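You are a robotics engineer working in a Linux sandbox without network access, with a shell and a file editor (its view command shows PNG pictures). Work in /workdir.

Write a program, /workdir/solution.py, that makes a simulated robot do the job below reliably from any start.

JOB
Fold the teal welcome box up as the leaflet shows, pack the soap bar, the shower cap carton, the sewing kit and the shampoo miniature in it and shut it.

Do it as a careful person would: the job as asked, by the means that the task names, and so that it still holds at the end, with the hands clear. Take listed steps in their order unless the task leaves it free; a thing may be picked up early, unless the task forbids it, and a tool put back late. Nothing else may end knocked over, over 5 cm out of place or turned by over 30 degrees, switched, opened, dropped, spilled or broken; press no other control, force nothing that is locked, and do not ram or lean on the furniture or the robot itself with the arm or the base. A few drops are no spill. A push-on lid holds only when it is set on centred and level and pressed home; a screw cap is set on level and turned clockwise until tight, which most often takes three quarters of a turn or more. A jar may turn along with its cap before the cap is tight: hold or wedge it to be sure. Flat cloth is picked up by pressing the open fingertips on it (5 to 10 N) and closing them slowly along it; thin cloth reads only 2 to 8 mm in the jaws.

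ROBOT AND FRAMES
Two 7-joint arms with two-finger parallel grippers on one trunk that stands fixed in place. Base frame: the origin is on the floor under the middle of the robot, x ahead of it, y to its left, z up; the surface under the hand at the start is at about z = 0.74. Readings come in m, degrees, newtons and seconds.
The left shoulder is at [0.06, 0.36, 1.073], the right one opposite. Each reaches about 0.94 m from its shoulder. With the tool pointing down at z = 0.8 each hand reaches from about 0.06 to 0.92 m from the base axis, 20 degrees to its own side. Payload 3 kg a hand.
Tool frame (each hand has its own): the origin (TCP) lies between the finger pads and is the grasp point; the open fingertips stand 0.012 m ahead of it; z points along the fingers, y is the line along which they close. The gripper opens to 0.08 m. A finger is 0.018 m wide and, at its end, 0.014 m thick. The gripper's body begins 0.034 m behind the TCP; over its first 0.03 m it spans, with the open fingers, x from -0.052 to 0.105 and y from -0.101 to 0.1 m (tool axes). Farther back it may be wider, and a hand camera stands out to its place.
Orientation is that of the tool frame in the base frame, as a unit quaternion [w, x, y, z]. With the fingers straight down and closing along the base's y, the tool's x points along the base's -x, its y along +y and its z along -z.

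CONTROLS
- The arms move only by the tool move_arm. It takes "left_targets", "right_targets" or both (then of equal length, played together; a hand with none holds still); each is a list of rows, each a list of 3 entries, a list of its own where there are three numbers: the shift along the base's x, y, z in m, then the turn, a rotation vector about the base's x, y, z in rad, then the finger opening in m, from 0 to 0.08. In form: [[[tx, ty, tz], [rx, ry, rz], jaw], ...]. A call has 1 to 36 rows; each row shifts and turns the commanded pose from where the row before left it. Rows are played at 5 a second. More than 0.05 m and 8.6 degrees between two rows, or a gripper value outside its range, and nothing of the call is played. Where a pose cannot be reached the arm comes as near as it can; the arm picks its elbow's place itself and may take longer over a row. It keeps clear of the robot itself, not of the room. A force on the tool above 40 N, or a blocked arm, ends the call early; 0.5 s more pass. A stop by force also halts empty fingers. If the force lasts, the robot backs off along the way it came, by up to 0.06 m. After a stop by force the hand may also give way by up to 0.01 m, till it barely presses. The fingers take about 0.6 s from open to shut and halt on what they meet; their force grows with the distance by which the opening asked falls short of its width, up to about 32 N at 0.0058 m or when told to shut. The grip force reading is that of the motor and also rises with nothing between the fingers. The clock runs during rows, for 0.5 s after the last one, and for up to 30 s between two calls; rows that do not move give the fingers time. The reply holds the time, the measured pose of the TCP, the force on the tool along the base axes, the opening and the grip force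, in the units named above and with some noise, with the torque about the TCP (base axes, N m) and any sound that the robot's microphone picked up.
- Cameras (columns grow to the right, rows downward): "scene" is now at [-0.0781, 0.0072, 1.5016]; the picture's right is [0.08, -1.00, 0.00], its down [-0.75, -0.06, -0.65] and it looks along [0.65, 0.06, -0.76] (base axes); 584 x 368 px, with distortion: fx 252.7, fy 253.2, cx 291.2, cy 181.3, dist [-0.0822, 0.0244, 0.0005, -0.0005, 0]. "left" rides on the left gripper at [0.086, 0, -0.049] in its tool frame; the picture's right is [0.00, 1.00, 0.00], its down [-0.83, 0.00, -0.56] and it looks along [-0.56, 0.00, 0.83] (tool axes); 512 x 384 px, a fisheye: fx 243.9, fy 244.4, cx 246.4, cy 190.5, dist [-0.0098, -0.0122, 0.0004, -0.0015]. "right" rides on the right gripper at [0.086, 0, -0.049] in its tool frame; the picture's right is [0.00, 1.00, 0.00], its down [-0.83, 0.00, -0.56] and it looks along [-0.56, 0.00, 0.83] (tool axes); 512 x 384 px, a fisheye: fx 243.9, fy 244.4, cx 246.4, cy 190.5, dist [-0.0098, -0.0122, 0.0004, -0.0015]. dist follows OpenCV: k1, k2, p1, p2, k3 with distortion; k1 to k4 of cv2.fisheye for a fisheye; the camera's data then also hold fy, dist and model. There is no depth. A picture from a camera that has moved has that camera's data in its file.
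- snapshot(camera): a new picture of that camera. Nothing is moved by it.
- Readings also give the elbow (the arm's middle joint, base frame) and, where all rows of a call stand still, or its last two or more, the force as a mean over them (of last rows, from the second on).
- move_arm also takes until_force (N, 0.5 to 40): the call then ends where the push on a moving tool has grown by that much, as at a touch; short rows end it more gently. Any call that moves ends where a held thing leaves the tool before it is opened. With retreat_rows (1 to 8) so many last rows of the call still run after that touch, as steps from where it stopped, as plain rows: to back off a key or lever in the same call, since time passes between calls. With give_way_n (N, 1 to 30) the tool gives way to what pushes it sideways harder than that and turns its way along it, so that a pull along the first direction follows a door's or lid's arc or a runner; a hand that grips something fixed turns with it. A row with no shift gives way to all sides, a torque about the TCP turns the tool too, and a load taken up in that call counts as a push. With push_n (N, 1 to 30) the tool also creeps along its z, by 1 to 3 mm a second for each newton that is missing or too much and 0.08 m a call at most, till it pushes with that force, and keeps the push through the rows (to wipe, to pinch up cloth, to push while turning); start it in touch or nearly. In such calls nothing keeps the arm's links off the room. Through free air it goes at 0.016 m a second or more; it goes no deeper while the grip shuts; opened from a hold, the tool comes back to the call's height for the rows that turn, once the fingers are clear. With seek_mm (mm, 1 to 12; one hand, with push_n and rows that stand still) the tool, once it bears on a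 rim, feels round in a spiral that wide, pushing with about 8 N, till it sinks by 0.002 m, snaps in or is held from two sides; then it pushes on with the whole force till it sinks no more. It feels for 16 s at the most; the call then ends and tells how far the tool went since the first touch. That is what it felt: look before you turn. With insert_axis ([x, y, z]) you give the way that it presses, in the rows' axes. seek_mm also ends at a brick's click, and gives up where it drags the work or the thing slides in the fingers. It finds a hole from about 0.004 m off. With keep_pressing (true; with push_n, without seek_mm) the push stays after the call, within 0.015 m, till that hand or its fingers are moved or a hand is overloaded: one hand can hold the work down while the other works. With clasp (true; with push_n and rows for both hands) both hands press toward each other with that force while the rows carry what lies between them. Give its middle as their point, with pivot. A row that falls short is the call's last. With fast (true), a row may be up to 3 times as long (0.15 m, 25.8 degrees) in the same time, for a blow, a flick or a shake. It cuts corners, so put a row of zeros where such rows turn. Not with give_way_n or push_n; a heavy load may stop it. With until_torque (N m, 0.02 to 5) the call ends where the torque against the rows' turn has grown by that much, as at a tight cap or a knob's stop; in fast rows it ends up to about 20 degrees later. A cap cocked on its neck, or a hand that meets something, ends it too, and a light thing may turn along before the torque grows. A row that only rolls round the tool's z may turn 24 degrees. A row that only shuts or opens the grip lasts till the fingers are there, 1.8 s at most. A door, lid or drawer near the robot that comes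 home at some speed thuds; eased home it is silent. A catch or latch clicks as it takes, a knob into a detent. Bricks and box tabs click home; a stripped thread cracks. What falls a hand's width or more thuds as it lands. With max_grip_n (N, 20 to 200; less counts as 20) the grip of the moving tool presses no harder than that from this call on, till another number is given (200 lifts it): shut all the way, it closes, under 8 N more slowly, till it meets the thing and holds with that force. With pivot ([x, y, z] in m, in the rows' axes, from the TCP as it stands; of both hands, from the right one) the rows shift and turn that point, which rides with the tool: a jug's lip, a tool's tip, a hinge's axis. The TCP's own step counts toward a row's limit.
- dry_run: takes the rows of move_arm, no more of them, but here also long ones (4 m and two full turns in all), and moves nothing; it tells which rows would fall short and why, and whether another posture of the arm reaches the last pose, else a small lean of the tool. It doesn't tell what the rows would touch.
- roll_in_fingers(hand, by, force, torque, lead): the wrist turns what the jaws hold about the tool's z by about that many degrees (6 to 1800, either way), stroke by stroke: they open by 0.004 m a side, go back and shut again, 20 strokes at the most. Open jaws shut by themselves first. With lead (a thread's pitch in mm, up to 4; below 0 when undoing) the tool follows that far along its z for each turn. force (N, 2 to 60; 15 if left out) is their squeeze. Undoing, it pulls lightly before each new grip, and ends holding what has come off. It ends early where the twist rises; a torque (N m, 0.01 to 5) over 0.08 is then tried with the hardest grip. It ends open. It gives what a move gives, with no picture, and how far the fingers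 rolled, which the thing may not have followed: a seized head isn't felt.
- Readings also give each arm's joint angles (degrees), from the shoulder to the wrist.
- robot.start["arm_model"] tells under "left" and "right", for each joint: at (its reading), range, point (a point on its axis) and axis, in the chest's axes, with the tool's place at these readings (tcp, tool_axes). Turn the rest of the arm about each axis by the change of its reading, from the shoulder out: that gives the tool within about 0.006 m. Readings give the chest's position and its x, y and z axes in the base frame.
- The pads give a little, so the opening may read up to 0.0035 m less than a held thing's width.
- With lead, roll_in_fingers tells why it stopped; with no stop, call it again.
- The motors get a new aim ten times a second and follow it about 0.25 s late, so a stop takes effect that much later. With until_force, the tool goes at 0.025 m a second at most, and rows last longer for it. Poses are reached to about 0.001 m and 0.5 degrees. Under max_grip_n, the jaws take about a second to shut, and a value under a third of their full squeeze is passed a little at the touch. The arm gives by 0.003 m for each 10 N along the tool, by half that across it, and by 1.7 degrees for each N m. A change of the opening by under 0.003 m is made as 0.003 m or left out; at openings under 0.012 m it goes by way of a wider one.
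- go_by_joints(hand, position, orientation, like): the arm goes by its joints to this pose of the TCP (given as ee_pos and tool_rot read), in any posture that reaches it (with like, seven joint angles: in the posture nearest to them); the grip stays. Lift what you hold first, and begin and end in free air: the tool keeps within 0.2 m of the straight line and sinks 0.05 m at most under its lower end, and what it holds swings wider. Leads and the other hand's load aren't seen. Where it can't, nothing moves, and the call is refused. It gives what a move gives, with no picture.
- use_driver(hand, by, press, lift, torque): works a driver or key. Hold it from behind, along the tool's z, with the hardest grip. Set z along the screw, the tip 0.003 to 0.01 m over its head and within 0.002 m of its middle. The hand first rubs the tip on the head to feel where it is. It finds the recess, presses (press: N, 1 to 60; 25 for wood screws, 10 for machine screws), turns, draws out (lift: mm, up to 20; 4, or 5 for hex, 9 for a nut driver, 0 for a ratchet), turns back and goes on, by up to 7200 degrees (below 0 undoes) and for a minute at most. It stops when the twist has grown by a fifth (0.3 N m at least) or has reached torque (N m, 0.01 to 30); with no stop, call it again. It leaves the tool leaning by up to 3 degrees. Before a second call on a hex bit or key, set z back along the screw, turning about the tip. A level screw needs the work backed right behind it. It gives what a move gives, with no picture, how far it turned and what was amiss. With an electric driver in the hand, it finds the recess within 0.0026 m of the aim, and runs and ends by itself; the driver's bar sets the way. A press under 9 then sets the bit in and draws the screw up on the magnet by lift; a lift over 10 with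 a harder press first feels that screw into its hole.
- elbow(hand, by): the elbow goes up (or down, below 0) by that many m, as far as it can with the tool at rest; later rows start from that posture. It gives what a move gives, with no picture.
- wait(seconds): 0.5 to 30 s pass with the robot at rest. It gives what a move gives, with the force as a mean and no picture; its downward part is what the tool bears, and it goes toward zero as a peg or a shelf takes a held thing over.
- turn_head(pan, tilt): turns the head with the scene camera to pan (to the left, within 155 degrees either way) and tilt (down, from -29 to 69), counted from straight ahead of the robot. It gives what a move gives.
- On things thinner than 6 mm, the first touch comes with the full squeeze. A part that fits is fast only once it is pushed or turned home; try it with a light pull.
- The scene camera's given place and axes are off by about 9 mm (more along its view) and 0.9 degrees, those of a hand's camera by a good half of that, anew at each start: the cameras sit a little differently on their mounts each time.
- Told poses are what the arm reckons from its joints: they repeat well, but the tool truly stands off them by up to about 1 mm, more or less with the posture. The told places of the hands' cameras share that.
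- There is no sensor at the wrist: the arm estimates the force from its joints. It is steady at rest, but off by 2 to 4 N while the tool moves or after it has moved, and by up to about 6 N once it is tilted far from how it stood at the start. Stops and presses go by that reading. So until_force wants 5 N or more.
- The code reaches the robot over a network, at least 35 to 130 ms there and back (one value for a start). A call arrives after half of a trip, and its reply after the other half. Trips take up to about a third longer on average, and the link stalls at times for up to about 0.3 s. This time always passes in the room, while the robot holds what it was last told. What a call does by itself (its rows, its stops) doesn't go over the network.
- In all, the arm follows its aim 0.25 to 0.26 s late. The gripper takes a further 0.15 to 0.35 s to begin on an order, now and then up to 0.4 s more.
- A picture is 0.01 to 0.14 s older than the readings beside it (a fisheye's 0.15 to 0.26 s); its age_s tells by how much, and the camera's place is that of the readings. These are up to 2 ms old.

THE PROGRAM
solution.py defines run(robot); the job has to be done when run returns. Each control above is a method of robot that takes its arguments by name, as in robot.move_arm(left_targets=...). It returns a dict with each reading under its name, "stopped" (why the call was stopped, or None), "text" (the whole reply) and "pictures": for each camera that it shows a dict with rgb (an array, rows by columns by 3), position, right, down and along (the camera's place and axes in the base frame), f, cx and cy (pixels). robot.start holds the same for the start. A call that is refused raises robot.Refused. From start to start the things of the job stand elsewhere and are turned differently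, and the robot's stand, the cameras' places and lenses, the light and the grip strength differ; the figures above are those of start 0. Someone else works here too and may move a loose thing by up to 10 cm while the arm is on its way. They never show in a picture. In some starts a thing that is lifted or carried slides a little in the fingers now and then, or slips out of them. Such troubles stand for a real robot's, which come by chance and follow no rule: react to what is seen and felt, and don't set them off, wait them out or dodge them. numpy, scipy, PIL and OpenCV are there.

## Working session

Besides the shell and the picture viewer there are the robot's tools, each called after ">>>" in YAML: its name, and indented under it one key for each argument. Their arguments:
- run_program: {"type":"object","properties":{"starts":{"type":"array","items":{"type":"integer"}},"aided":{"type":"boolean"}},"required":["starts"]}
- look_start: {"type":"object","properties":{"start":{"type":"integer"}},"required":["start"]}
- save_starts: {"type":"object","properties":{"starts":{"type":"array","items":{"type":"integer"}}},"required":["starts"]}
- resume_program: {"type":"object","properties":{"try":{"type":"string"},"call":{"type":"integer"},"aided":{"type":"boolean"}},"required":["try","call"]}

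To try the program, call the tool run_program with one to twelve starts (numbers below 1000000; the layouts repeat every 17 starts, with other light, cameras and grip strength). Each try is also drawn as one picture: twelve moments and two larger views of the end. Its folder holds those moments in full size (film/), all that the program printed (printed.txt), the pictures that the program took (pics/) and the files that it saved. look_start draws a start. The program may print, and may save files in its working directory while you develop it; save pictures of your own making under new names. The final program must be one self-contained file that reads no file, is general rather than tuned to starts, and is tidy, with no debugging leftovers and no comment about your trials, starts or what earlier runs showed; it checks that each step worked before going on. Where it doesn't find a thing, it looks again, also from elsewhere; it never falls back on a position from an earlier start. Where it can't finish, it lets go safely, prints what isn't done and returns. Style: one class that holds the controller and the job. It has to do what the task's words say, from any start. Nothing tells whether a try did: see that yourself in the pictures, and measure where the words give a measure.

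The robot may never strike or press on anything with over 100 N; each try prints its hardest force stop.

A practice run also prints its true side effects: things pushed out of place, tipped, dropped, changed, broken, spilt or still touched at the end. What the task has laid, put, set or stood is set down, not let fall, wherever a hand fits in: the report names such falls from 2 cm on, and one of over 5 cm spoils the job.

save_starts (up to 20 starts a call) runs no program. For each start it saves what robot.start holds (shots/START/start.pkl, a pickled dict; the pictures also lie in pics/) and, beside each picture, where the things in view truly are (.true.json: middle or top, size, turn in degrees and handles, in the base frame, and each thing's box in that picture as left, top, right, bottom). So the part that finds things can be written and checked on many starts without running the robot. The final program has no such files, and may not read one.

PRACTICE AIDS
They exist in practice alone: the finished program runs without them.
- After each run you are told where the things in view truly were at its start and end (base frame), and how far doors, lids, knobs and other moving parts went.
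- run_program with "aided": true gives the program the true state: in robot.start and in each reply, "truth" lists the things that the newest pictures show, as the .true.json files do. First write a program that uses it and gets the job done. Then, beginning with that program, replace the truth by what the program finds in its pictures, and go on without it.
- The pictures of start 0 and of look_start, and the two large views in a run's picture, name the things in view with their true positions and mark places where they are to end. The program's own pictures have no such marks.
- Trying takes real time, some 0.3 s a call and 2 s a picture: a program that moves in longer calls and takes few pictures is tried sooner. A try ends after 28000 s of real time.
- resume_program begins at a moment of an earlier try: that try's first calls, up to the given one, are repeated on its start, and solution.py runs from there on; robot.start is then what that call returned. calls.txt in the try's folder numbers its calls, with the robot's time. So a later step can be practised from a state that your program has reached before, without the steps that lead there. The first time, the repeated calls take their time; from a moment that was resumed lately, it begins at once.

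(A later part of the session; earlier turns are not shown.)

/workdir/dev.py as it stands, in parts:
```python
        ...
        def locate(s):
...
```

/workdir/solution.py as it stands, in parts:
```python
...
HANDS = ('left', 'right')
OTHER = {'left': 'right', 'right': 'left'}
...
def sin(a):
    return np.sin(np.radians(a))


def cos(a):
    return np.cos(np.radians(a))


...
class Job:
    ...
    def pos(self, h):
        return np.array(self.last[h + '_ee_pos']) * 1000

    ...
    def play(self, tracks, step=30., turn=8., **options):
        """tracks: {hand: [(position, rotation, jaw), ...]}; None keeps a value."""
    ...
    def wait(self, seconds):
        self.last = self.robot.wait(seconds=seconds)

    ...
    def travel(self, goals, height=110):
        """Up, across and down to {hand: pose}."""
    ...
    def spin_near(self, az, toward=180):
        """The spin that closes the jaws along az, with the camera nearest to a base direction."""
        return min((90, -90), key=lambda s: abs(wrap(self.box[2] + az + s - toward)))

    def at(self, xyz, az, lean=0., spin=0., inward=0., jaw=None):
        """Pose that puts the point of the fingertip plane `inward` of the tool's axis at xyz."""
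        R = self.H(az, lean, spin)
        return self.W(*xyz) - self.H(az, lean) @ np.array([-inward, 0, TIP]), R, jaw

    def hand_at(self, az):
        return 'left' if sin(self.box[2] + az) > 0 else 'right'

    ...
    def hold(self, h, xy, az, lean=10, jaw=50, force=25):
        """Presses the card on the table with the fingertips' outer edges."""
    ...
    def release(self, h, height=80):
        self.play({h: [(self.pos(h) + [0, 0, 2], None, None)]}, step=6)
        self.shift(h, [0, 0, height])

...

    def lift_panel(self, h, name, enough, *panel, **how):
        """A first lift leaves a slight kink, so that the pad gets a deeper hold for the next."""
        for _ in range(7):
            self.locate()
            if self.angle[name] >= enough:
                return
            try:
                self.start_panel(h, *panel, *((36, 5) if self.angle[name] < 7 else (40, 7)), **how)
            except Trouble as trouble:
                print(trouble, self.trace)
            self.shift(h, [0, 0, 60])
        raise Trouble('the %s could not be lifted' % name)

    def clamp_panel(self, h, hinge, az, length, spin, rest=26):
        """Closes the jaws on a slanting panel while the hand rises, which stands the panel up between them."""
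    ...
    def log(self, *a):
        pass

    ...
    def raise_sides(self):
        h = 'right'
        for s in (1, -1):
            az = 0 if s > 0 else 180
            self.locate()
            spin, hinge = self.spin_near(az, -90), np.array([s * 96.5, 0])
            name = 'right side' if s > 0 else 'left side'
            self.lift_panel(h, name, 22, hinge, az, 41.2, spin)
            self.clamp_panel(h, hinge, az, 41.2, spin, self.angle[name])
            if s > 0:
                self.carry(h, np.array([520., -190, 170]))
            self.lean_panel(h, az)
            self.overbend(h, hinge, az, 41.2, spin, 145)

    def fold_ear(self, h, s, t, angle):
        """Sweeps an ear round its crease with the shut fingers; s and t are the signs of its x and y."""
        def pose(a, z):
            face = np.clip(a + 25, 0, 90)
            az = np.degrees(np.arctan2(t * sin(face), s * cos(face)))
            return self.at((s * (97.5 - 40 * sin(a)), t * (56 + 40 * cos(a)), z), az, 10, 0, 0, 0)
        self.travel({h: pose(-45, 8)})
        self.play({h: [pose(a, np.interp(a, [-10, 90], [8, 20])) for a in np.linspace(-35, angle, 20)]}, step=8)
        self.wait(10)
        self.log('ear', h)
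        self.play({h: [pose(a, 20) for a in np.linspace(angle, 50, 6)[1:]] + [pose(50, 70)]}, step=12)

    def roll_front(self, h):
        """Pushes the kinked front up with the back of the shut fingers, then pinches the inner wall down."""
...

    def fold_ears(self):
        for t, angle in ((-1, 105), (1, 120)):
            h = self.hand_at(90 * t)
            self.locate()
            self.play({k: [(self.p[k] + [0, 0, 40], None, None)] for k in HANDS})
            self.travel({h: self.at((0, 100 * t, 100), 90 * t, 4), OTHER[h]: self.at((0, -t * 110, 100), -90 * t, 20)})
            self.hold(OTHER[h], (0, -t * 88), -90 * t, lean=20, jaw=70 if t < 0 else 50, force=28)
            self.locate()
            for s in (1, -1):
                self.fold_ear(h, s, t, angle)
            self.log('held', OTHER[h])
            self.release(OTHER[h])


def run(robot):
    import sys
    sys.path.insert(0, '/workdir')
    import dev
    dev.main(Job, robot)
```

```bash
cd /workdir; cat log.txt
```

```text
#252 locate | 507,-189,742,170,0 lfe=75 rfe=74 lbe=82 rbe=83 WT=14 IW=9 ?
#256 down L [  -0.  -167.2   10. ] F[-1.1  0.   1.6] w0.0 g24 | 507,-189,742,170,0  ?lfe
#259 (0, 25, 6, 0, 0) L [  -0.2 -156.9   10.9] F[-1.7 -0.8  0.8] w0.0 g24 | 507,-189,742,170,0  ?
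#262 (6, 34, 6, 0, 0) L [  -0.4 -151.6   25.2] F[-1.5 -1.5  2. ] w0.0 g24 | 507,-189,742,170,1 FW=3 WT=19 IW=12 ?
#265 (16, 42, 8, 0, 4) L [  -0.2 -140.2   46.4] F[ 0.3 -2.5  1.8] w0.0 g24 | 507,-189,745,170,3 FW=8 WT=26 IW=18 BW=3 ?
#268 (30, 44, 8, 0, 9) L [  -0.4 -126.2   66.2] F[-1.4 -4.2  2.3] w0.0 g24 | 507,-190,748,170,7 FW=13 WT=32 IW=21 BW=7 ?
#271 (45, 44, 10, 28, 12) L [  -0.5 -120.9   77.8] F[-0.5 -4.4  1.9] w27.6 g0 | 507,-190,751,170,9 FW=21 WT=42 IW=23 BW=9 ?
#274 (60, 44, 12, 28, 12) L [  -0.4 -101.7   82.9] F[-2.3 -4.   2.1] w27.6 g0 | 507,-190,750,170,8 FW=40 IW=22 BW=8 ?
#277 (75, 44, 14, 28, 8) L [  0.  -81.7  78.5] F[-2.  -2.5  1.2] w27.6 g0 | 507,-190,746,170,5 lfe=80 rfe=80 FW=62 WT=39 IW=20 BW=5 ?
#280 (88, 44, 15, 28, 2) L [  0.1 -64.3  68.9] F[-2.  -3.3  1.5] w27.9 g0 | 507,-189,742,170,1 lfe=87 rfe=87 FW=82 WT=35 IW=18 BW=1 ?
#283 (94, 55, 15, 28, 0) L [  0.2 -51.3  60. ] F[ 0.1 -2.   4.4] w27.9 g0 | 507,-189,741,170,0 LS=76 lfe=98 rfe=98 FW=92 WT=36 IW=21 ?
#286 (93, 72, 15, 28, 0) L [  0.  -46.9  51.7] F[-0.7 -3.4  7.4] w27.9 g0 | 507,-189,741,170,0 WT=34 IW=37 ?
#289 (90, 15, 2) L [ -0.2 -47.5  46.4] F[ 2.4 -0.8 11.5] w31.0 g1 | 507,-189,741,170,0 LS=77 WT=33 IW=52 ?
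#292 (105, 14, 2) L [ -0.3 -47.4  43.3] F[ 4.7 -4.2 18.1] w31.0 g0 | 507,-189,741,170,0 lfe=97 IW=62 ?
#295 (120, 12, 0) L [ -0.5 -46.7  40.5] F[ 5.5 -2.2 21.2] w27.3 g1 | 507,-189,741,170,0 LS=79 lfe=94 rfe=94 WT=27 IW=79 ?
#298 (135, 9, 0) L [ -0.9 -47.1  38. ] F[ 6.  -2.7 23. ] w26.0 g5 | 507,-189,741,170,0 LS=80 lfe=94 rfe=94 IW=87 ?
#301 (150, 6, 0) L [ -1.  -48.5  35.5] F[ 5.  -2.7 23.4] w23.9 g17 | 507,-189,741,170,0 LS=81 lfe=92 rfe=92 FW=90 IW=98 ?
#304 (165, 3, 0) L [ -0.8 -50.7  33.3] F[ 4.4  0.  21.6] w21.7 g16 | 507,-189,741,170,0 LS=82 lfe=89 rfe=89 FW=89 WT=29 IW=105 ?
#307 (180, 0, 0) L [ -1.  -51.1  32. ] F[ 1.4  3.  18.7] w20.5 g17 | 507,-189,741,170,0 WT=31 IW=109 ?
end #307 499.7
```

```bash
cd /workdir; ls runs/052_start9/pics | grep png | tail -32 | tr '\n' ' '; cat > tile.py <<'E'
import sys,cv2,numpy as np
# tile.py out cols scale x0,y0,x1,y1 files...
out,cols,sc,box=sys.argv[1],int(sys.argv[2]),float(sys.argv[3]),sys.argv[4]
ims=[]
for f in sys.argv[5:]:
    im=cv2.imread(f)
    if box!='-': x0,y0,x1,y1=map(int,box.split(',')); im=im[y0:y1,x0:x1]
    im=cv2.resize(im,None,fx=sc,fy=sc,interpolation=cv2.INTER_CUBIC); cv2.putText(im,f.split('/')[-1][:-4],(3,14),0,0.45,(0,255,255),1); ims.append(im)
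H=max(i.shape[0] for i in ims);W=max(i.shape[1] for i in ims)
ims=[cv2.copyMakeBorder(i,0,H-i.shape[0],0,W-i.shape[1],0) for i in ims]
while len(ims)%cols: ims.append(ims[0]*0)
cv2.imwrite(out,np.vstack([np.hstack(ims[i:i+cols]) for i in range(0,len(ims),cols)]))
E
```

```text
302_scene.png 303_right.png 305_scene.png 306_right.png 308_scene.png 309_right.png 311_scene.png 312_right.png 314_scene.png 315_right.png 317_scene.png 318_right.png 320_scene.png 321_right.png 323_scene.png 324_right.png 326_scene.png 327_right.png 329_scene.png 330_right.png 332_scene.png 333_right.png 335_scene.png 336_right.png 338_scene.png 339_right.png 341_scene.png 342_right.png 344_scene.png 345_right.png 347_scene.png 348_right.png 
```

```bash
cd /workdir/runs/052_start9/pics; python ../../../tile.py /tmp/t.png 2 1.25 0,140,512,384 321_right.png 327_right.png 330_right.png 348_right.png; cd ..; python - <<'E'
import cv2
im=cv2.imread('film.png'); print(im.shape); cv2.imwrite('/tmp/e.png',im[600:,640:])
E
```

```text
(1000, 1280, 3)
```

View /tmp/t.png

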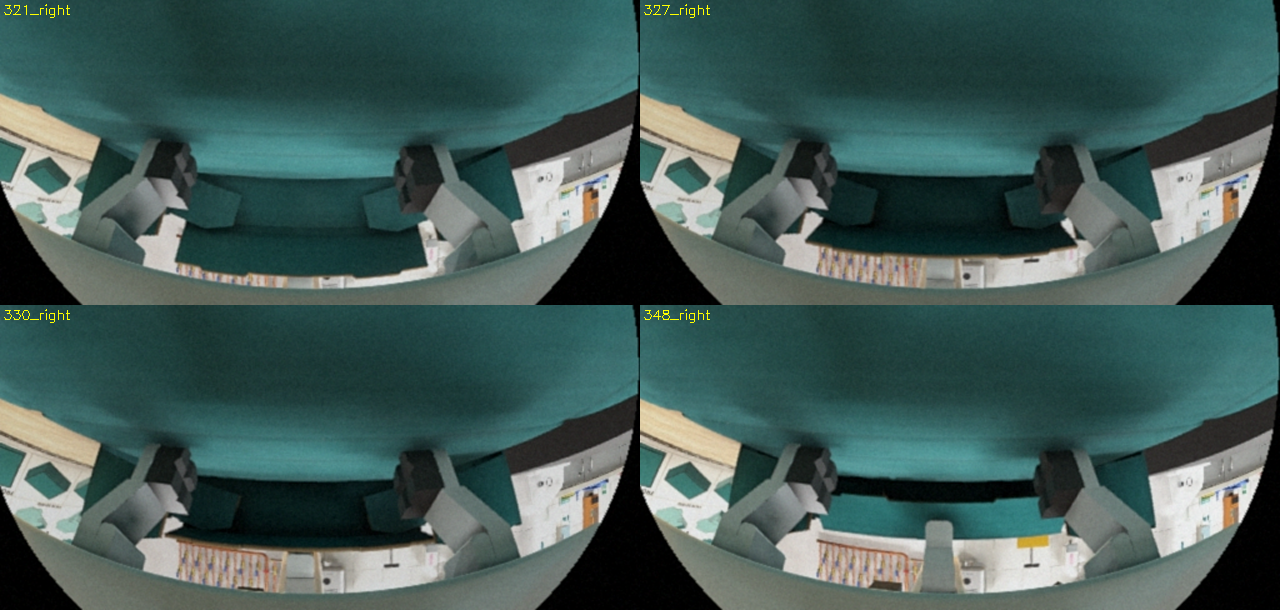

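```bash
cd /workdir; cat > exp.py <<'E'
j.n0=251; j.locate(); j.watch=('FW','WT','IW','rfe','lfe'); j.cams=('scene','right')
h='left'
back,pad,pose,face=j.roll_front(h)
u=lambda a:np.array([cos(a),sin(a)])
def pt(top,b,s,a=91): return [0,1.5]+41*u(a)+6.9*u(a+top)+s*u(a+b)+1.5*u(a+b-90)
j.travel({h:back(0,23,6,13,0,10)},60)
j.play({h:[back(*w) for w in [(0,25,6,13,0),(6,34,6,13,0),(16,42,8,13,4),(30,46,10,13,9),(45,48,12,13,12),(60,50,15,13,12),(75,50,18,13,8),(88,50,20,13,2),(94,55,22,13,0)]]},step=4); j.log('up',h)
for top,b,d in [(42,68,1),(50,78,3),(58,88,5),(66,96,6),(72,102,7)]:
    j.play({h:[pose(pt(top,b,33)-[0,d],89-b,6.5+14,13)]},step=2); j.log('flat %d %d'%(top,b),h)
j.wait(5); j.log('held',h)
for b,s,lean,d in [(102,19,0,3),(115,20,6,2),(130,23,6,2),(145,27,4,1),(160,31,2,0),(172,34,0,0),(182,34,0,0)]:
    q=pt(66,b,s); w=(2.5-q[0])/cos(lean)
    j.play({h:[pose(q-[0,d+k],lean,w/2,w) for k in (-0.4,-0.2,0)]},step=2); j.log('pad %d'%b,h)
E
python fake.py
```

```text
#297 pad 182 L [  0.  -57.1  11.2] F[ 0.  0. 25.] w9.3 g10 | 510,-190,741,170,0  ?
end #297 0.0
```

>>> resume_program:
  try: "051_start9"
  call: 251
  aided: true

```text
start 9: the program ran to its end; ended at 515 s after 46 calls; force stops 4, the hardest at 43 N; side effects: welcome box roll is still touched; welcome box inner is still touched; welcome box back is still touched; picture: runs/053_start9/film.png
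truly, at the start (base frame, m): teal welcome box middle [0.556, -0.142, 0.741], turned -161.0 degrees; soap bar middle [0.689, 0.364, 0.752], turned -16.0 degrees; teal welcome box inside top [0.556, -0.143, 0.743], turned -161.0 degrees; shower cap carton middle [0.778, 0.333, 0.752], turned -25.0 degrees; sewing kit middle [0.662, 0.285, 0.752], turned -23.0 degrees; shampoo miniature middle [0.748, 0.254, 0.752], turned -14.0 degrees; teal welcome box back wall middle [0.582, -0.217, 0.741], turned to -0.0 degrees (shut 90.0, open 0.0); teal welcome box left side middle [0.666, -0.103, 0.741], turned to 0.0 degrees (shut 90.0, open 0.0); teal welcome box front wall middle [0.53, -0.066, 0.741], turned to -0.0 degrees (shut 90.0, open 0.0); teal welcome box left back ear middle [0.692, -0.178, 0.741], turned to 0.0 degrees (shut 90.0, open 0.0); teal welcome box lid middle [0.606, -0.287, 0.741], turned to -0.0 degrees (shut 90.0, open 0.0); teal welcome box right side middle [0.445, -0.18, 0.741], turned to 0.0 degrees (shut 90.0, open 0.0); teal welcome box right back ear middle [0.471, -0.255, 0.741], turned to 0.0 degrees (shut 90.0, open 0.0); teal welcome box wall top middle [0.522, -0.044, 0.741], turned to 0.0 degrees (shut 90.0, open 0.0); teal welcome box left lid wing middle [0.708, -0.255, 0.741], turned to 0.0 degrees (shut 90.0, open 0.0); teal welcome box left front ear middle [0.64, -0.026, 0.741], turned to -0.0 degrees (shut 90.0, open 0.0)
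truly, at the end (base frame, m): teal welcome box middle [0.508, -0.191, 0.741], turned 170.0 degrees; soap bar middle [0.689, 0.364, 0.752], turned -16.0 degrees; teal welcome box inside top [0.508, -0.193, 0.743], turned 170.0 degrees; shower cap carton middle [0.778, 0.333, 0.752], turned -25.0 degrees; sewing kit middle [0.662, 0.285, 0.752], turned -23.0 degrees; shampoo miniature middle [0.748, 0.254, 0.752], turned -14.0 degrees; teal welcome box back wall middle [0.494, -0.27, 0.741], turned to -0.0 degrees (shut 90.0, open 0.0); teal welcome box inner wall middle [0.515, -0.151, 0.785], turned to 37.4 degrees (shut 90.0, open 0.0); teal welcome box wall top middle [0.519, -0.129, 0.784], turned to 65.6 degrees (shut 90.0, open 0.0); teal welcome box front wall middle [0.519, -0.129, 0.762], turned to 80.1 degrees (shut 90.0, open 0.0); teal welcome box lid middle [0.482, -0.343, 0.742], turned to 0.1 degrees (shut 90.0, open 0.0); teal welcome box left front ear middle [0.589, -0.148, 0.764], turned to 88.2 degrees (shut 90.0, open 0.0); teal welcome box left back ear middle [0.572, -0.262, 0.764], turned to 82.1 degrees (shut 90.0, open 0.0); teal welcome box right back ear middle [0.425, -0.236, 0.763], turned to 83.0 degrees (shut 90.0, open 0.0); teal welcome box right front ear middle [0.447, -0.123, 0.763], turned to 88.4 degrees (shut 90.0, open 0.0); teal welcome box left side middle [0.605, -0.208, 0.762], turned to 85.8 degrees (shut 90.0, open 0.0)
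truly, parts that move: teal welcome box back wall turns from 90 (shut) to 0 (open) degrees: -0 at the start, -0.1 to 4.6 on the way, -0 at the end; teal welcome box left side turns from 90 (shut) to 0 (open) degrees: 0 at the start, 0 to 86 on the way, 85.8 at the end; teal welcome box front wall turns from 90 (shut) to 0 (open) degrees: -0 at the start, -0 to 92.7 on the way, 80.1 at the end; teal welcome box left back ear turns from 90 (shut) to 0 (open) degrees: 0 at the start, 0 to 82.2 on the way, 82.1 at the end; teal welcome box lid turns from 90 (shut) to 0 (open) degrees: -0 at the start, -0 to 0.2 on the way, 0.1 at the end; teal welcome box right side turns from 90 (shut) to 0 (open) degrees: 0 at the start, 0 to 0 on the way, 0 at the end; teal welcome box right back ear turns from 90 (shut) to 0 (open) degrees: 0 at the start, 0 to 83.1 on the way, 83 at the end; teal welcome box wall top turns from 90 (shut) to 0 (open) degrees: 0 at the start, 0 to 65.6 on the way, 65.6 at the end
```

```bash
cd /workdir; cat log.txt
```

```text
#252 locate | 507,-189,742,170,0 lfe=75 rfe=74 lbe=82 rbe=83 WT=14 IW=9 ?
#258 up L [ -1.3 -43.9  58.6] F[ 1.3 -4.4  3.2] w12.7 g0 | 507,-189,742,170,0 LS=76 lfe=100 rfe=100 FW=93 WT=34 IW=22 ?
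#261 flat 42 68 L [ -1.5 -42.1  55.6] F[ 1.9 -2.7  6.4] w13.0 g0 | 507,-189,741,170,0 WT=35 IW=27 ?
#264 flat 50 78 L [ -1.8 -40.7  52.1] F[ 0.8 -4.5 10.4] w12.7 g0 | 507,-189,741,170,0 LS=77 WT=34 IW=42 ?
#267 flat 58 88 L [ -1.9 -40.1  49.9] F[ 4.5 -8.8 15.6] w12.7 g0 | 507,-189,741,170,0 IW=54 ?
#270 flat 66 96 L [ -2.2 -39.3  48.1] F[ 5.5 -8.  19.3] w11.5 g0 | 507,-189,741,170,0 LS=78 WT=32 IW=62 ?
#273 flat 72 102 L [ -4.4 -38.4  48.7] F[  6.1 -15.3  24.1] w12.7 g0 | 507,-189,741,170,0 rfe=99 WT=34 IW=60 ?
#276 held L [ -4.7 -38.2  48.3] F[  5.8 -14.5  23.2] w12.7 g0 | 507,-190,741,170,0  ?
#279 pad 102 L [ -4.6 -46.2  48.7] F[-4.4  0.1 15. ] w28.8 g0 | 507,-190,741,170,0 LS=79 lfe=87 rfe=87 FW=78 WT=42 ?
#282 pad 115 L [ -4.5 -45.5  49.5] F[ 2.8 -2.4 26.5] w28.8 g0 | 507,-190,741,170,0 WT=49 IW=48 ?
#285 pad 130 L [ -4.6 -44.   49.3] F[ 6.2 -3.  37. ] w28.8 g0 | 507,-190,741,170,0 lfe=90 rfe=90 FW=80 WT=53 IW=43 ?
   ! #286 stopped in row 2 (left hand): the force on the tool passed its limit at 43 N (the readings are from after the stop); the commanded pose is now the measured one
#288 pad 145 L [ -5.3 -43.3  50.3] F[-0.8 -1.4  2.4] w37.2 g2 | 508,-190,741,170,0 LS=80 lfe=88 rfe=88 FW=84 WT=44 IW=47 ?
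   ! #289 stopped in row 14 (left hand): the force on the tool passed its limit at 41 N (the readings are from after the stop); the commanded pose is now the measured one
#291 pad 160 L [ -7.2 -44.4  48.6] F[ 0.3 -1.9  5.7] w21.4 g0 | 508,-191,741,170,0 LS=83 lfe=89 rfe=89 FW=87 WT=49 IW=42 ?
   ! #292 stopped in row 16 (left hand): the force on the tool passed its limit at 40 N (the readings are from after the stop); the commanded pose is now the measured one
#294 pad 172 L [ -7.9 -45.6  47.3] F[ 0.5 -1.2  8. ] w15.5 g1 | 508,-191,741,170,0 LS=86 FW=83 WT=65 IW=36 ?
   ! #295 stopped in row 14 (left hand): the force on the tool passed its limit at 40 N (the readings are from after the stop); the commanded pose is now the measured one
#297 pad 182 L [ -8.6 -46.8  47. ] F[-0.3 -1.2  7.7] w9.3 g1 | 508,-191,741,170,0 lfe=88 rfe=88 FW=80 IW=37 ?
end #297 515.0
```

```bash
cd /workdir
python - <<'E'
s=open('solution.py').read()
s=s.replace("41.2, spin, 145)","41.2, spin, 153)")
s=s.replace("face = np.clip(a + 25, 0, 90)","face = np.clip(a + 25, -20, 120)")
s=s.replace("az, 10, 0, 0, 0)","az, 15, 0, 0, 0)")
s=s.replace("pose(-45, 8)","pose(-60, 9)").replace("np.interp(a, [-10, 90], [8, 20])) for a in np.linspace(-35, angle, 20)","np.interp(a, [-10, 90], [9, 15])) for a in np.linspace(-52, angle, 24)").replace("[pose(a, 20) for a in np.linspace(angle, 50, 6)[1:]]","[pose(a, 15) for a in np.linspace(angle, 50, 6)[1:]]")
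a=s.index("    def fold_ears("); b=s.index("def run(")
s=s[:a]+'''    def fold_ears(self):
        for t, angle, y in ((1, 120, -128), (-1, 108, 140)):
            h = self.hand_at(90 * t)
            self.locate()
            self.play({k: [(self.p[k] + [0, 0, 40], None, None)] for k in HANDS})
            self.travel({h: self.at((0, 100 * t, 100), 90 * t, 15), OTHER[h]: self.at((0, -t * 150, 100), -90 * t, 30)})
            self.hold(OTHER[h], (0, y), -90 * t, lean=30, jaw=70, force=26)
            self.locate()
            for s in (1, -1):
                self.fold_ear(h, s, t, angle)
            self.log('held', OTHER[h])
            if t > 0:
                self.release(OTHER[h])


'''+s[b:]
s=s.replace("if self.angle[name] >= enough:\n                return","angle = sum(self.angle[n] for n in names)\n            if angle >= enough:\n                return angle")
s=s.replace("def lift_panel(self, h, name, enough,","def lift_panel(self, h, names, enough,").replace("if self.angle[name] < 7 else","if angle < 7 else").replace("lifted' % name)","lifted' % names[0])")
s=s.replace('''            self.lift_panel(h, name, 22, hinge, az, 41.2, spin)
            self.clamp_panel(h, hinge, az, 41.2, spin, self.angle[name])''','''            self.clamp_panel(h, hinge, az, 41.2, spin, self.lift_panel(h, [name], 22, hinge, az, 41.2, spin))''')
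open('solution.py','w').write(s)
E
cat > exp.py <<'E'
j.raise_sides()
j.fold_ears()
j.watch=('FW','WT','IW')
h='left'; az=-90; spin=j.spin_near(az)
j.lift_panel(h,['inner wall','wall top'],14,np.array([0,-100.2]),az,45.8,spin,jaw=60,push=8)
j.log('kinked',h)
j.release('right',20)
j.hold('right',(0,88),90,lean=30,jaw=70,force=26)
j.locate()
j.watch=('FW','WT','IW','rfe','lfe'); j.cams=('scene','right')
back,pad,pose,face=j.roll_front(h)
u=lambda a:np.array([cos(a),sin(a)])
def pt(top,b,s,a=91): return [0,1.5]+41*u(a)+6.9*u(a+top)+s*u(a+b)+1.5*u(a+b-90)
j.travel({h:back(0,16,6,13,0,10)},60)
j.play({h:[back(*w) for w in [(0,20,6,13,0),(6,34,6,13,0),(16,42,8,13,4),(30,46,10,13,9),(45,48,12,13,12),(60,50,15,13,12),(75,50,18,13,8),(88,50,20,13,2),(92,55,22,13,0)]]},step=4); j.log('up',h)
for top,b,d in [(42,68,1),(50,78,3),(58,88,5),(66,96,6),(72,102,7)]:
    j.play({h:[pose(pt(top,b,33)-[0,d],89-b,6.5+14,13)]},step=2); j.log('flat %d %d'%(top,b),h)
E
python fake.py
```

```text
#119 flat 72 102 L [  0.  -39.4  36.2] F[ 0.  0. 25.] w13.0 g10 | 510,-190,741,170,0  ?
end #119 0.0
```

>>> run_program:
  starts: [9]
  aided: true

```text
start 9: the program ran to its end; ended at 269 s after 144 calls; force stops 0; side effects: welcome box inner is still touched; picture: runs/054_start9/film.png
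truly, at the start (base frame, m): teal welcome box middle [0.556, -0.142, 0.741], turned -161.0 degrees; soap bar middle [0.689, 0.364, 0.752], turned -16.0 degrees; teal welcome box inside top [0.556, -0.143, 0.743], turned -161.0 degrees; shower cap carton middle [0.778, 0.333, 0.752], turned -25.0 degrees; sewing kit middle [0.662, 0.285, 0.752], turned -23.0 degrees; shampoo miniature middle [0.748, 0.254, 0.752], turned -14.0 degrees; teal welcome box back wall middle [0.582, -0.217, 0.741], turned to -0.0 degrees (shut 90.0, open 0.0); teal welcome box left side middle [0.666, -0.103, 0.741], turned to 0.0 degrees (shut 90.0, open 0.0); teal welcome box front wall middle [0.53, -0.066, 0.741], turned to -0.0 degrees (shut 90.0, open 0.0); teal welcome box left back ear middle [0.692, -0.178, 0.741], turned to 0.0 degrees (shut 90.0, open 0.0); teal welcome box lid middle [0.606, -0.287, 0.741], turned to -0.0 degrees (shut 90.0, open 0.0); teal welcome box right side middle [0.445, -0.18, 0.741], turned to 0.0 degrees (shut 90.0, open 0.0); teal welcome box right back ear middle [0.471, -0.255, 0.741], turned to 0.0 degrees (shut 90.0, open 0.0); teal welcome box wall top middle [0.522, -0.044, 0.741], turned to 0.0 degrees (shut 90.0, open 0.0); teal welcome box left lid wing middle [0.708, -0.255, 0.741], turned to 0.0 degrees (shut 90.0, open 0.0); teal welcome box left front ear middle [0.64, -0.026, 0.741], turned to -0.0 degrees (shut 90.0, open 0.0)
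truly, at the end (base frame, m): teal welcome box middle [0.499, -0.188, 0.742], turned 171.0 degrees; soap bar middle [0.689, 0.364, 0.752], turned -16.0 degrees; teal welcome box inside top [0.499, -0.19, 0.743], turned 171.0 degrees; shower cap carton middle [0.778, 0.333, 0.752], turned -25.0 degrees; sewing kit middle [0.662, 0.285, 0.752], turned -23.0 degrees; shampoo miniature middle [0.748, 0.254, 0.752], turned -14.0 degrees; teal welcome box inner wall middle [0.519, -0.063, 0.741], turned to 0.2 degrees (shut 90.0, open 0.0); teal welcome box wall top middle [0.516, -0.086, 0.741], turned to -0.2 degrees (shut 90.0, open 0.0); teal welcome box front wall middle [0.512, -0.11, 0.742], turned to -0.0 degrees (shut 90.0, open 0.0); teal welcome box right back ear middle [0.416, -0.234, 0.764], turned to 84.3 degrees (shut 90.0, open 0.0); teal welcome box left front ear middle [0.613, -0.125, 0.762], turned to -11.2 degrees (shut 90.0, open 0.0); teal welcome box back wall middle [0.487, -0.267, 0.742], turned to -0.0 degrees (shut 90.0, open 0.0); teal welcome box right front ear middle [0.405, -0.093, 0.761], turned to -22.7 degrees (shut 90.0, open 0.0); teal welcome box right side middle [0.402, -0.173, 0.762], turned to 84.0 degrees (shut 90.0, open 0.0); teal welcome box lid middle [0.475, -0.341, 0.742], turned to 0.0 degrees (shut 90.0, open 0.0); teal welcome box right lid wing middle [0.369, -0.326, 0.742], turned to 0.0 degrees (shut 90.0, open 0.0)
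truly, parts that move: teal welcome box back wall turns from 90 (shut) to 0 (open) degrees: -0 at the start, -0.1 to -0 on the way, -0 at the end; teal welcome box left side turns from 90 (shut) to 0 (open) degrees: 0 at the start, 0 to 146.2 on the way, 86.9 at the end; teal welcome box front wall turns from 90 (shut) to 0 (open) degrees: -0 at the start, -0 to 0.2 on the way, -0 at the end; teal welcome box left back ear turns from 90 (shut) to 0 (open) degrees: 0 at the start, -27.9 to 0.1 on the way, -11.2 at the end; teal welcome box lid turns from 90 (shut) to 0 (open) degrees: -0 at the start, -0 to 0.1 on the way, 0 at the end; teal welcome box right side turns from 90 (shut) to 0 (open) degrees: 0 at the start, 0 to 150.8 on the way, 84 at the end; teal welcome box right back ear turns from 90 (shut) to 0 (open) degrees: 0 at the start, -46.2 to 143.3 on the way, 84.3 at the end; teal welcome box wall top turns from 90 (shut) to 0 (open) degrees: 0 at the start, -0.2 to 0 on the way, -0.2 at the end
```

```bash
cd /workdir; grep -v 'lifted\|locate.*  ?$' log.txt | tail -n +4
```

```text
#47 carried R [98.   0.  27.1] F[0.  0.  1.6] w2.5 g19 | 519,-190,742,170,0  ?
#52 leant R [104.7  -0.   55.4] F[-0.2  0.9 -1. ] w29.8 g0 | 518,-190,742,170,0 RS=70 ?
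#56 pinned R [86.8 -0.9 11.3] F[ 2.8  1.5 13.2] w79.0 g0 | 519,-190,741,170,0  ?
#58 over R [63.7 -1.6 15.9] F[ 7.3 -0.2 13.8] w35.7 g0 | 519,-189,741,170,0 RS=131 ?
#61 pressed R [58.8 -1.6 11.7] F[ 4.4  0.6 15.9] w26.0 g1 | 521,-190,741,170,0 RS=151 rfe=-46 rbe=-46 ?
#63 free R [81.5 -0.2 77.4] F[-0.8  0.7 -0.9] w69.8 g0 | 521,-190,742,170,0 RS=90 rfe=-23 rbe=-23 ?
#86 locate | 512,-190,742,171,0 LS=15 ?
#106 locate | 506,-190,742,171,0 LS=30 ?
#109 clamped R [-93.8   1.3  27.1] F[-1.6 -0.3  1.7] w2.5 g19 | 502,-189,742,171,0 LS=89 ?
#115 leant R [-100.4    0.4   56.2] F[-1.6  0.4 -0.7] w29.5 g0 | 502,-189,742,171,0 LS=70 ?
#119 pinned R [-83.2   0.9  11.8] F[-1.2  2.9 10.5] w79.7 g0 | 502,-189,741,171,0  ?
#121 over R [-61.4   0.3  16.7] F[-5.3 -0.3  9.8] w36.3 g0 | 503,-189,741,171,0 LS=127 ?
#124 pressed R [-58.2  -0.1  12.8] F[-3.7  2.  13.4] w27.0 g3 | 502,-189,741,171,0 LS=146 lfe=-28 lbe=-28 ?
#126 free R [-76.8   0.5  78.8] F[-0.4  0.8 -0.8] w69.4 g0 | 499,-188,742,171,0 LS=87 lfe=-11 lbe=-11 ?
#142 ear R [65.3 36.5 15.1] F[-0.5  1.8  0.9] w0.0 g21 | 499,-188,742,171,0 RS=84 rbe=143 ?
   ! #144 right hand out of reach, approached as far as the arm can: row 4 (row 4: joint 1, 3, 6 at its end (1 is at the shoulder); short by 0.01 m and 6.0 degrees)
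Trouble('a hand was stopped on its way') [('<module>', 2), ('fold_ears', 363), ('fold_ear', 324), ('travel', 114)] ['7', '14', '11', '9', '5', '10', '6', '8']
end #144 269.1
```

```bash
cd /workdir; python - <<'E'
import pickle,numpy as np
np.set_printoptions(precision=3,suppress=True)
d=pickle.load(open('shots/9/start.pkl','rb'))
for h in('left','right'):
    m=d['arm_model'][h]
    print(h,[k for k in m],m['tcp'],np.array(m['tool_axes']).ravel())
    for j in m['joints']: print('  ',j)
E
tail -3 runs/054_start9/calls.txt
```

```text
left ['at', 'range', 'point', 'axis', 'slides', 'tcp', 'tool_axes'] [0.4709, 0.3426, 0.0035] [-1.  0.  0.  0.  1. -0. -0. -0. -1.]
142 263.7 s snapshot
143 267.7 s move_arm
144 269.1 s move_armTraceback (most recent call last):
  File "<stdin>", line 7, in <module>
KeyError: 'joints'
```

```bash
cd /workdir; python - <<'E'
import pickle,numpy as np
np.set_printoptions(precision=3,suppress=True)
d=pickle.load(open('shots/9/start.pkl','rb'))
for h in('left','right'):
    m=d['arm_model'][h]
    for i in range(7): print(h[0],m['at'][i],m['range'][i],np.array(m['point'][i]),np.array(m['axis'][i]))
print([k for k in d if k not in('pictures',)])
for s in range(17):
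    d=pickle.load(open(f'shots/{s}/start.pkl','rb')); print(s,d['chest position'],d['head pan, tilt'],end=' ; ')
E
```

```text
l 1.74 [-164.0, 164.0] [0.06 0.36 0.  ] [ 0.  0. -1.]
l -24.02 [-99.0, 99.0] [0.06 0.36 0.  ] [0.03 1.   0.  ]
l 0.63 [-164.0, 164.0] [-0.069  0.364  0.289] [ 0.407 -0.012 -0.913]
l 142.67 [6.0, 174.0] [0.007 0.361 0.322] [0.041 0.999 0.004]
l 0.31 [-164.0, 164.0] [0.383 0.346 0.21 ] [-0.877  0.033  0.479]
l 61.36 [-33.0, 179.0] [0.383 0.346 0.21 ] [ 0.038  0.999 -0.   ]
l 2.15 [-209.0, 119.0] [0.471 0.343 0.103] [0. 0. 1.]
r 15.43 [-164.0, 164.0] [ 0.06 -0.36  0.  ] [0. 0. 1.]
r 2.05 [-99.0, 99.0] [ 0.06 -0.36  0.  ] [-0.266  0.964  0.   ]
r 4.63 [-164.0, 164.0] [ 0.071 -0.357  0.316] [0.035 0.009 0.999]
r 120.84 [6.0, 174.0] [ 0.148 -0.329  0.313] [-0.343  0.939  0.003]
r -0.19 [-164.0, 164.0] [ 0.493 -0.202  0.174] [ 0.788  0.289 -0.543]
r 57.08 [-33.0, 179.0] [ 0.493 -0.202  0.174] [-0.345  0.939  0.   ]
r 20.16 [-209.0, 119.0] [ 0.576 -0.172  0.067] [ 0.001  0.    -1.   ]
['stopped', 'text', 'time_s', 'left_ee_pos', 'left_tool_rot', 'left_ft_force', 'left_ft_torque', 'left_grip_width', 'left_grasp_force', 'left_joint angles', 'left_elbow', 'right_ee_pos', 'right_tool_rot', 'right_ft_force', 'right_ft_torque', 'right_grip_width', 'right_grasp_force', 'right_joint angles', 'right_elbow', 'chest position', 'chest axes', 'head pan, tilt', 'arm_model']
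0 [-0.0, 0.0002, 1.0729] [4.8, 49.1] ; 1 [0.0001, 0.0001, 1.073] [4.4, 46.3] ; 2 [0.0001, -0.0, 1.073] [0.3, 50.2] ; 3 [-0.0002, 0.0, 1.0729] [3.9, 54.5] ; 4 [0.0001, -0.0, 1.0729] [-1.2, 50.9] ; 5 [-0.0002, -0.0, 1.0728] [-4.6, 48.7] ; 6 [0.0, -0.0002, 1.073] [-16.1, 49.7] ; 7 [0.0002, -0.0, 1.073] [-12.1, 50.3] ; 8 [-0.0001, 0.0001, 1.073] [6.5, 48.5] ; 9 [-0.0001, -0.0, 1.073] [4.1, 47.3] ; 10 [-0.0, -0.0001, 1.0731] [-1.6, 45.5] ; 11 [0.0002, -0.0001, 1.0732] [-1.0, 49.3] ; 12 [0.0, -0.0, 1.073] [-8.1, 47.1] ; 13 [-0.0001, 0.0, 1.0731] [-8.4, 49.8] ; 14 [0.0001, -0.0001, 1.0731] [-5.7, 50.0] ; 15 [-0.0001, 0.0001, 1.0731] [9.0, 52.4] ; 16 [-0.0, -0.0001, 1.0728] [-13.1, 53.6] ; 
```

```bash
cd /workdir; cat > exp.py <<'E'
j.n0=142; j.locate()
h='right'
def J(t): print(t,j.last[h+'_joint angles'],j.last[h+'_elbow'],j.pos(h))
J('start')
def pose(a,z,s=1,t=1):
    face=np.clip(a+25,-20,120); az=np.degrees(np.arctan2(t*sin(face),s*cos(face)))
    return j.at((s*(97.5-40*sin(a)),t*(56+40*cos(a)),z),az,15,0,0,0)
for a in (100,75,50): j.play({h:[pose(a,15)]}); J(a)
j.play({h:[pose(50,70)]}); J('up')
j.play({h:[pose(50,100)]}); J('up')
p0,R0,_=pose(50,100); p1,R1,_=pose(-60,100,-1)
for k in range(1,7):
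    R=Rotation.from_rotvec(Rotation.from_matrix(R1@R0.T).as_rotvec()*k/6).as_matrix()@R0
    j.play({h:[(p0+(p1-p0)*k/6,R,0)]}); J(k)
E
```

```text
(no output)
```

>>> resume_program:
  try: "054_start9"
  call: 142
  aided: true

```text
start 9: the program ran to its end; ended at 275 s after 12 calls; force stops 0; side effects: welcome box inner is still touched; picture: runs/055_start9/film.png
truly, at the start (base frame, m): teal welcome box middle [0.556, -0.142, 0.741], turned -161.0 degrees; soap bar middle [0.689, 0.364, 0.752], turned -16.0 degrees; teal welcome box inside top [0.556, -0.143, 0.743], turned -161.0 degrees; shower cap carton middle [0.778, 0.333, 0.752], turned -25.0 degrees; sewing kit middle [0.662, 0.285, 0.752], turned -23.0 degrees; shampoo miniature middle [0.748, 0.254, 0.752], turned -14.0 degrees; teal welcome box back wall middle [0.582, -0.217, 0.741], turned to -0.0 degrees (shut 90.0, open 0.0); teal welcome box left side middle [0.666, -0.103, 0.741], turned to 0.0 degrees (shut 90.0, open 0.0); teal welcome box front wall middle [0.53, -0.066, 0.741], turned to -0.0 degrees (shut 90.0, open 0.0); teal welcome box left back ear middle [0.692, -0.178, 0.741], turned to 0.0 degrees (shut 90.0, open 0.0); teal welcome box lid middle [0.606, -0.287, 0.741], turned to -0.0 degrees (shut 90.0, open 0.0); teal welcome box right side middle [0.445, -0.18, 0.741], turned to 0.0 degrees (shut 90.0, open 0.0); teal welcome box right back ear middle [0.471, -0.255, 0.741], turned to 0.0 degrees (shut 90.0, open 0.0); teal welcome box wall top middle [0.522, -0.044, 0.741], turned to 0.0 degrees (shut 90.0, open 0.0); teal welcome box left lid wing middle [0.708, -0.255, 0.741], turned to 0.0 degrees (shut 90.0, open 0.0); teal welcome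 box left front ear middle [0.64, -0.026, 0.741], turned to -0.0 degrees (shut 90.0, open 0.0)
truly, at the end (base frame, m): teal welcome box middle [0.499, -0.188, 0.742], turned 171.0 degrees; soap bar middle [0.689, 0.364, 0.752], turned -16.0 degrees; teal welcome box inside top [0.499, -0.19, 0.743], turned 171.0 degrees; shower cap carton middle [0.778, 0.333, 0.752], turned -25.0 degrees; sewing kit middle [0.662, 0.285, 0.752], turned -23.0 degrees; shampoo miniature middle [0.748, 0.254, 0.752], turned -14.0 degrees; teal welcome box inner wall middle [0.519, -0.063, 0.741], turned to 0.2 degrees (shut 90.0, open 0.0); teal welcome box wall top middle [0.516, -0.086, 0.741], turned to -0.2 degrees (shut 90.0, open 0.0); teal welcome box front wall middle [0.512, -0.11, 0.742], turned to -0.0 degrees (shut 90.0, open 0.0); teal welcome box right back ear middle [0.415, -0.234, 0.765], turned to 84.3 degrees (shut 90.0, open 0.0); teal welcome box back wall middle [0.487, -0.267, 0.742], turned to -0.0 degrees (shut 90.0, open 0.0); teal welcome box left front ear middle [0.613, -0.125, 0.762], turned to -11.2 degrees (shut 90.0, open 0.0); teal welcome box right front ear middle [0.404, -0.093, 0.761], turned to -22.7 degrees (shut 90.0, open 0.0); teal welcome box right side middle [0.402, -0.173, 0.762], turned to 82.7 degrees (shut 90.0, open 0.0); teal welcome box lid middle [0.475, -0.341, 0.742], turned to 0.0 degrees (shut 90.0, open 0.0); teal welcome box right lid wing middle [0.369, -0.326, 0.742], turned to 0.0 degrees (shut 90.0, open 0.0)
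truly, parts that move: teal welcome box back wall turns from 90 (shut) to 0 (open) degrees: -0 at the start, -0.1 to -0 on the way, -0 at the end; teal welcome box left side turns from 90 (shut) to 0 (open) degrees: 0 at the start, 0 to 146.2 on the way, 86.9 at the end; teal welcome box front wall turns from 90 (shut) to 0 (open) degrees: -0 at the start, -0 to 0.2 on the way, -0 at the end; teal welcome box left back ear turns from 90 (shut) to 0 (open) degrees: 0 at the start, -27.9 to 0.1 on the way, -11.2 at the end; teal welcome box lid turns from 90 (shut) to 0 (open) degrees: -0 at the start, -0 to 0.1 on the way, 0 at the end; teal welcome box right side turns from 90 (shut) to 0 (open) degrees: 0 at the start, 0 to 150.8 on the way, 82.7 at the end; teal welcome box right back ear turns from 90 (shut) to 0 (open) degrees: 0 at the start, -46.2 to 143.3 on the way, 84.3 at the end; teal welcome box wall top turns from 90 (shut) to 0 (open) degrees: 0 at the start, -0.2 to 0 on the way, -0.2 at the end
```

```bash
cd /workdir; cat log.txt
```

```text
#143 locate | 499,-188,742,171,0 RS=84 lfe=-11 rfe=-23 rbe=143 ?
start [-158.3, -37.2, 163.2, 124.3, -130.9, -33.0, 32.4] [0.3049, -0.288, 1.2769] [ 430.  -216.9  766.8]
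   ! #144 right hand out of reach, approached as far as the arm can: row 1 (row 1: joint 3, 6 at its end (1 is at the shoulder); short by 0.008 m and 1.0 degrees)
100 [-159.1, -37.3, 162.9, 124.6, -130.6, -33.1, 31.1] [0.3058, -0.2921, 1.2761] [ 430.4 -224.3  765.5]
75 [-156.6, -35.3, 154.8, 133.2, -113.0, -31.9, 28.3] [0.2971, -0.295, 1.288] [ 431.  -247.2  766.7]
50 [-150.1, -32.0, 146.5, 147.2, -86.4, -30.5, 23.6] [0.279, -0.2869, 1.304] [ 418.9 -261.3  767. ]
up [-143.5, -23.9, 139.1, 144.4, -107.8, -30.8, 45.4] [0.2409, -0.293, 1.337] [ 419.1 -261.4  822.2]
up [-136.6, -20.8, 132.5, 142.7, -117.0, -32.9, 55.7] [0.2209, -0.2909, 1.349] [ 419.  -261.2  851.3]
   ! #149 right hand out of reach, approached as far as the arm can: row 3 (row 3: joint 1, 3, 6 at its end (1 is at the shoulder); short by 0.01 m and 6.0 degrees)
1 [-163.8, -21.6, 162.1, 131.0, -137.9, -32.8, 62.1] [0.249, -0.3322, 1.3379] [ 442.7 -263.2  851.7]
   ! #150 right hand out of reach, approached as far as the arm can: row 1 (row 1: joint 1, 3, 6 at its end (1 is at the shoulder); short by 0.009 m and 5.0 degrees)
2 [-163.4, -21.8, 162.0, 130.6, -138.3, -32.6, 61.1] [0.2499, -0.3302, 1.3368] [ 444.5 -262.8  850.6]
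   ! #151 right hand out of reach, approached as far as the arm can: row 1 (row 1: joint 1, 3, 6 at its end (1 is at the shoulder); short by 0.011 m and 6.0 degrees)
3 [-163.5, -22.4, 162.1, 129.9, -138.5, -33.1, 60.0] [0.2522, -0.3289, 1.3351] [ 446.3 -262.6  849.7]
   ! #152 right hand out of reach, approached as far as the arm can: row 1 (row 1: joint 1, 3, 6 at its end (1 is at the shoulder); short by 0.011 m and 6.0 degrees)
4 [-163.9, -22.5, 162.4, 129.8, -138.2, -32.8, 58.6] [0.253, -0.33, 1.3351] [ 447.9 -262.4  848.9]
   ! #153 right hand out of reach, approached as far as the arm can: row 1 (row 1: joint 1, 3, 6 at its end (1 is at the shoulder); short by 0.011 m and 6.0 degrees)
5 [-163.6, -22.7, 162.4, 129.5, -138.7, -32.5, 57.7] [0.253, -0.3292, 1.334] [ 449.5 -262.2  848.1]
   ! #154 right hand out of reach, approached as far as the arm can: row 1 (row 1: joint 1, 3, 6 at its end (1 is at the shoulder); short by 0.011 m and 6.0 degrees)
6 [-163.6, -23.0, 162.5, 129.0, -138.8, -32.8, 56.7] [0.2548, -0.329, 1.3331] [ 450.8 -261.7  847.7]
end #154 275.1
```

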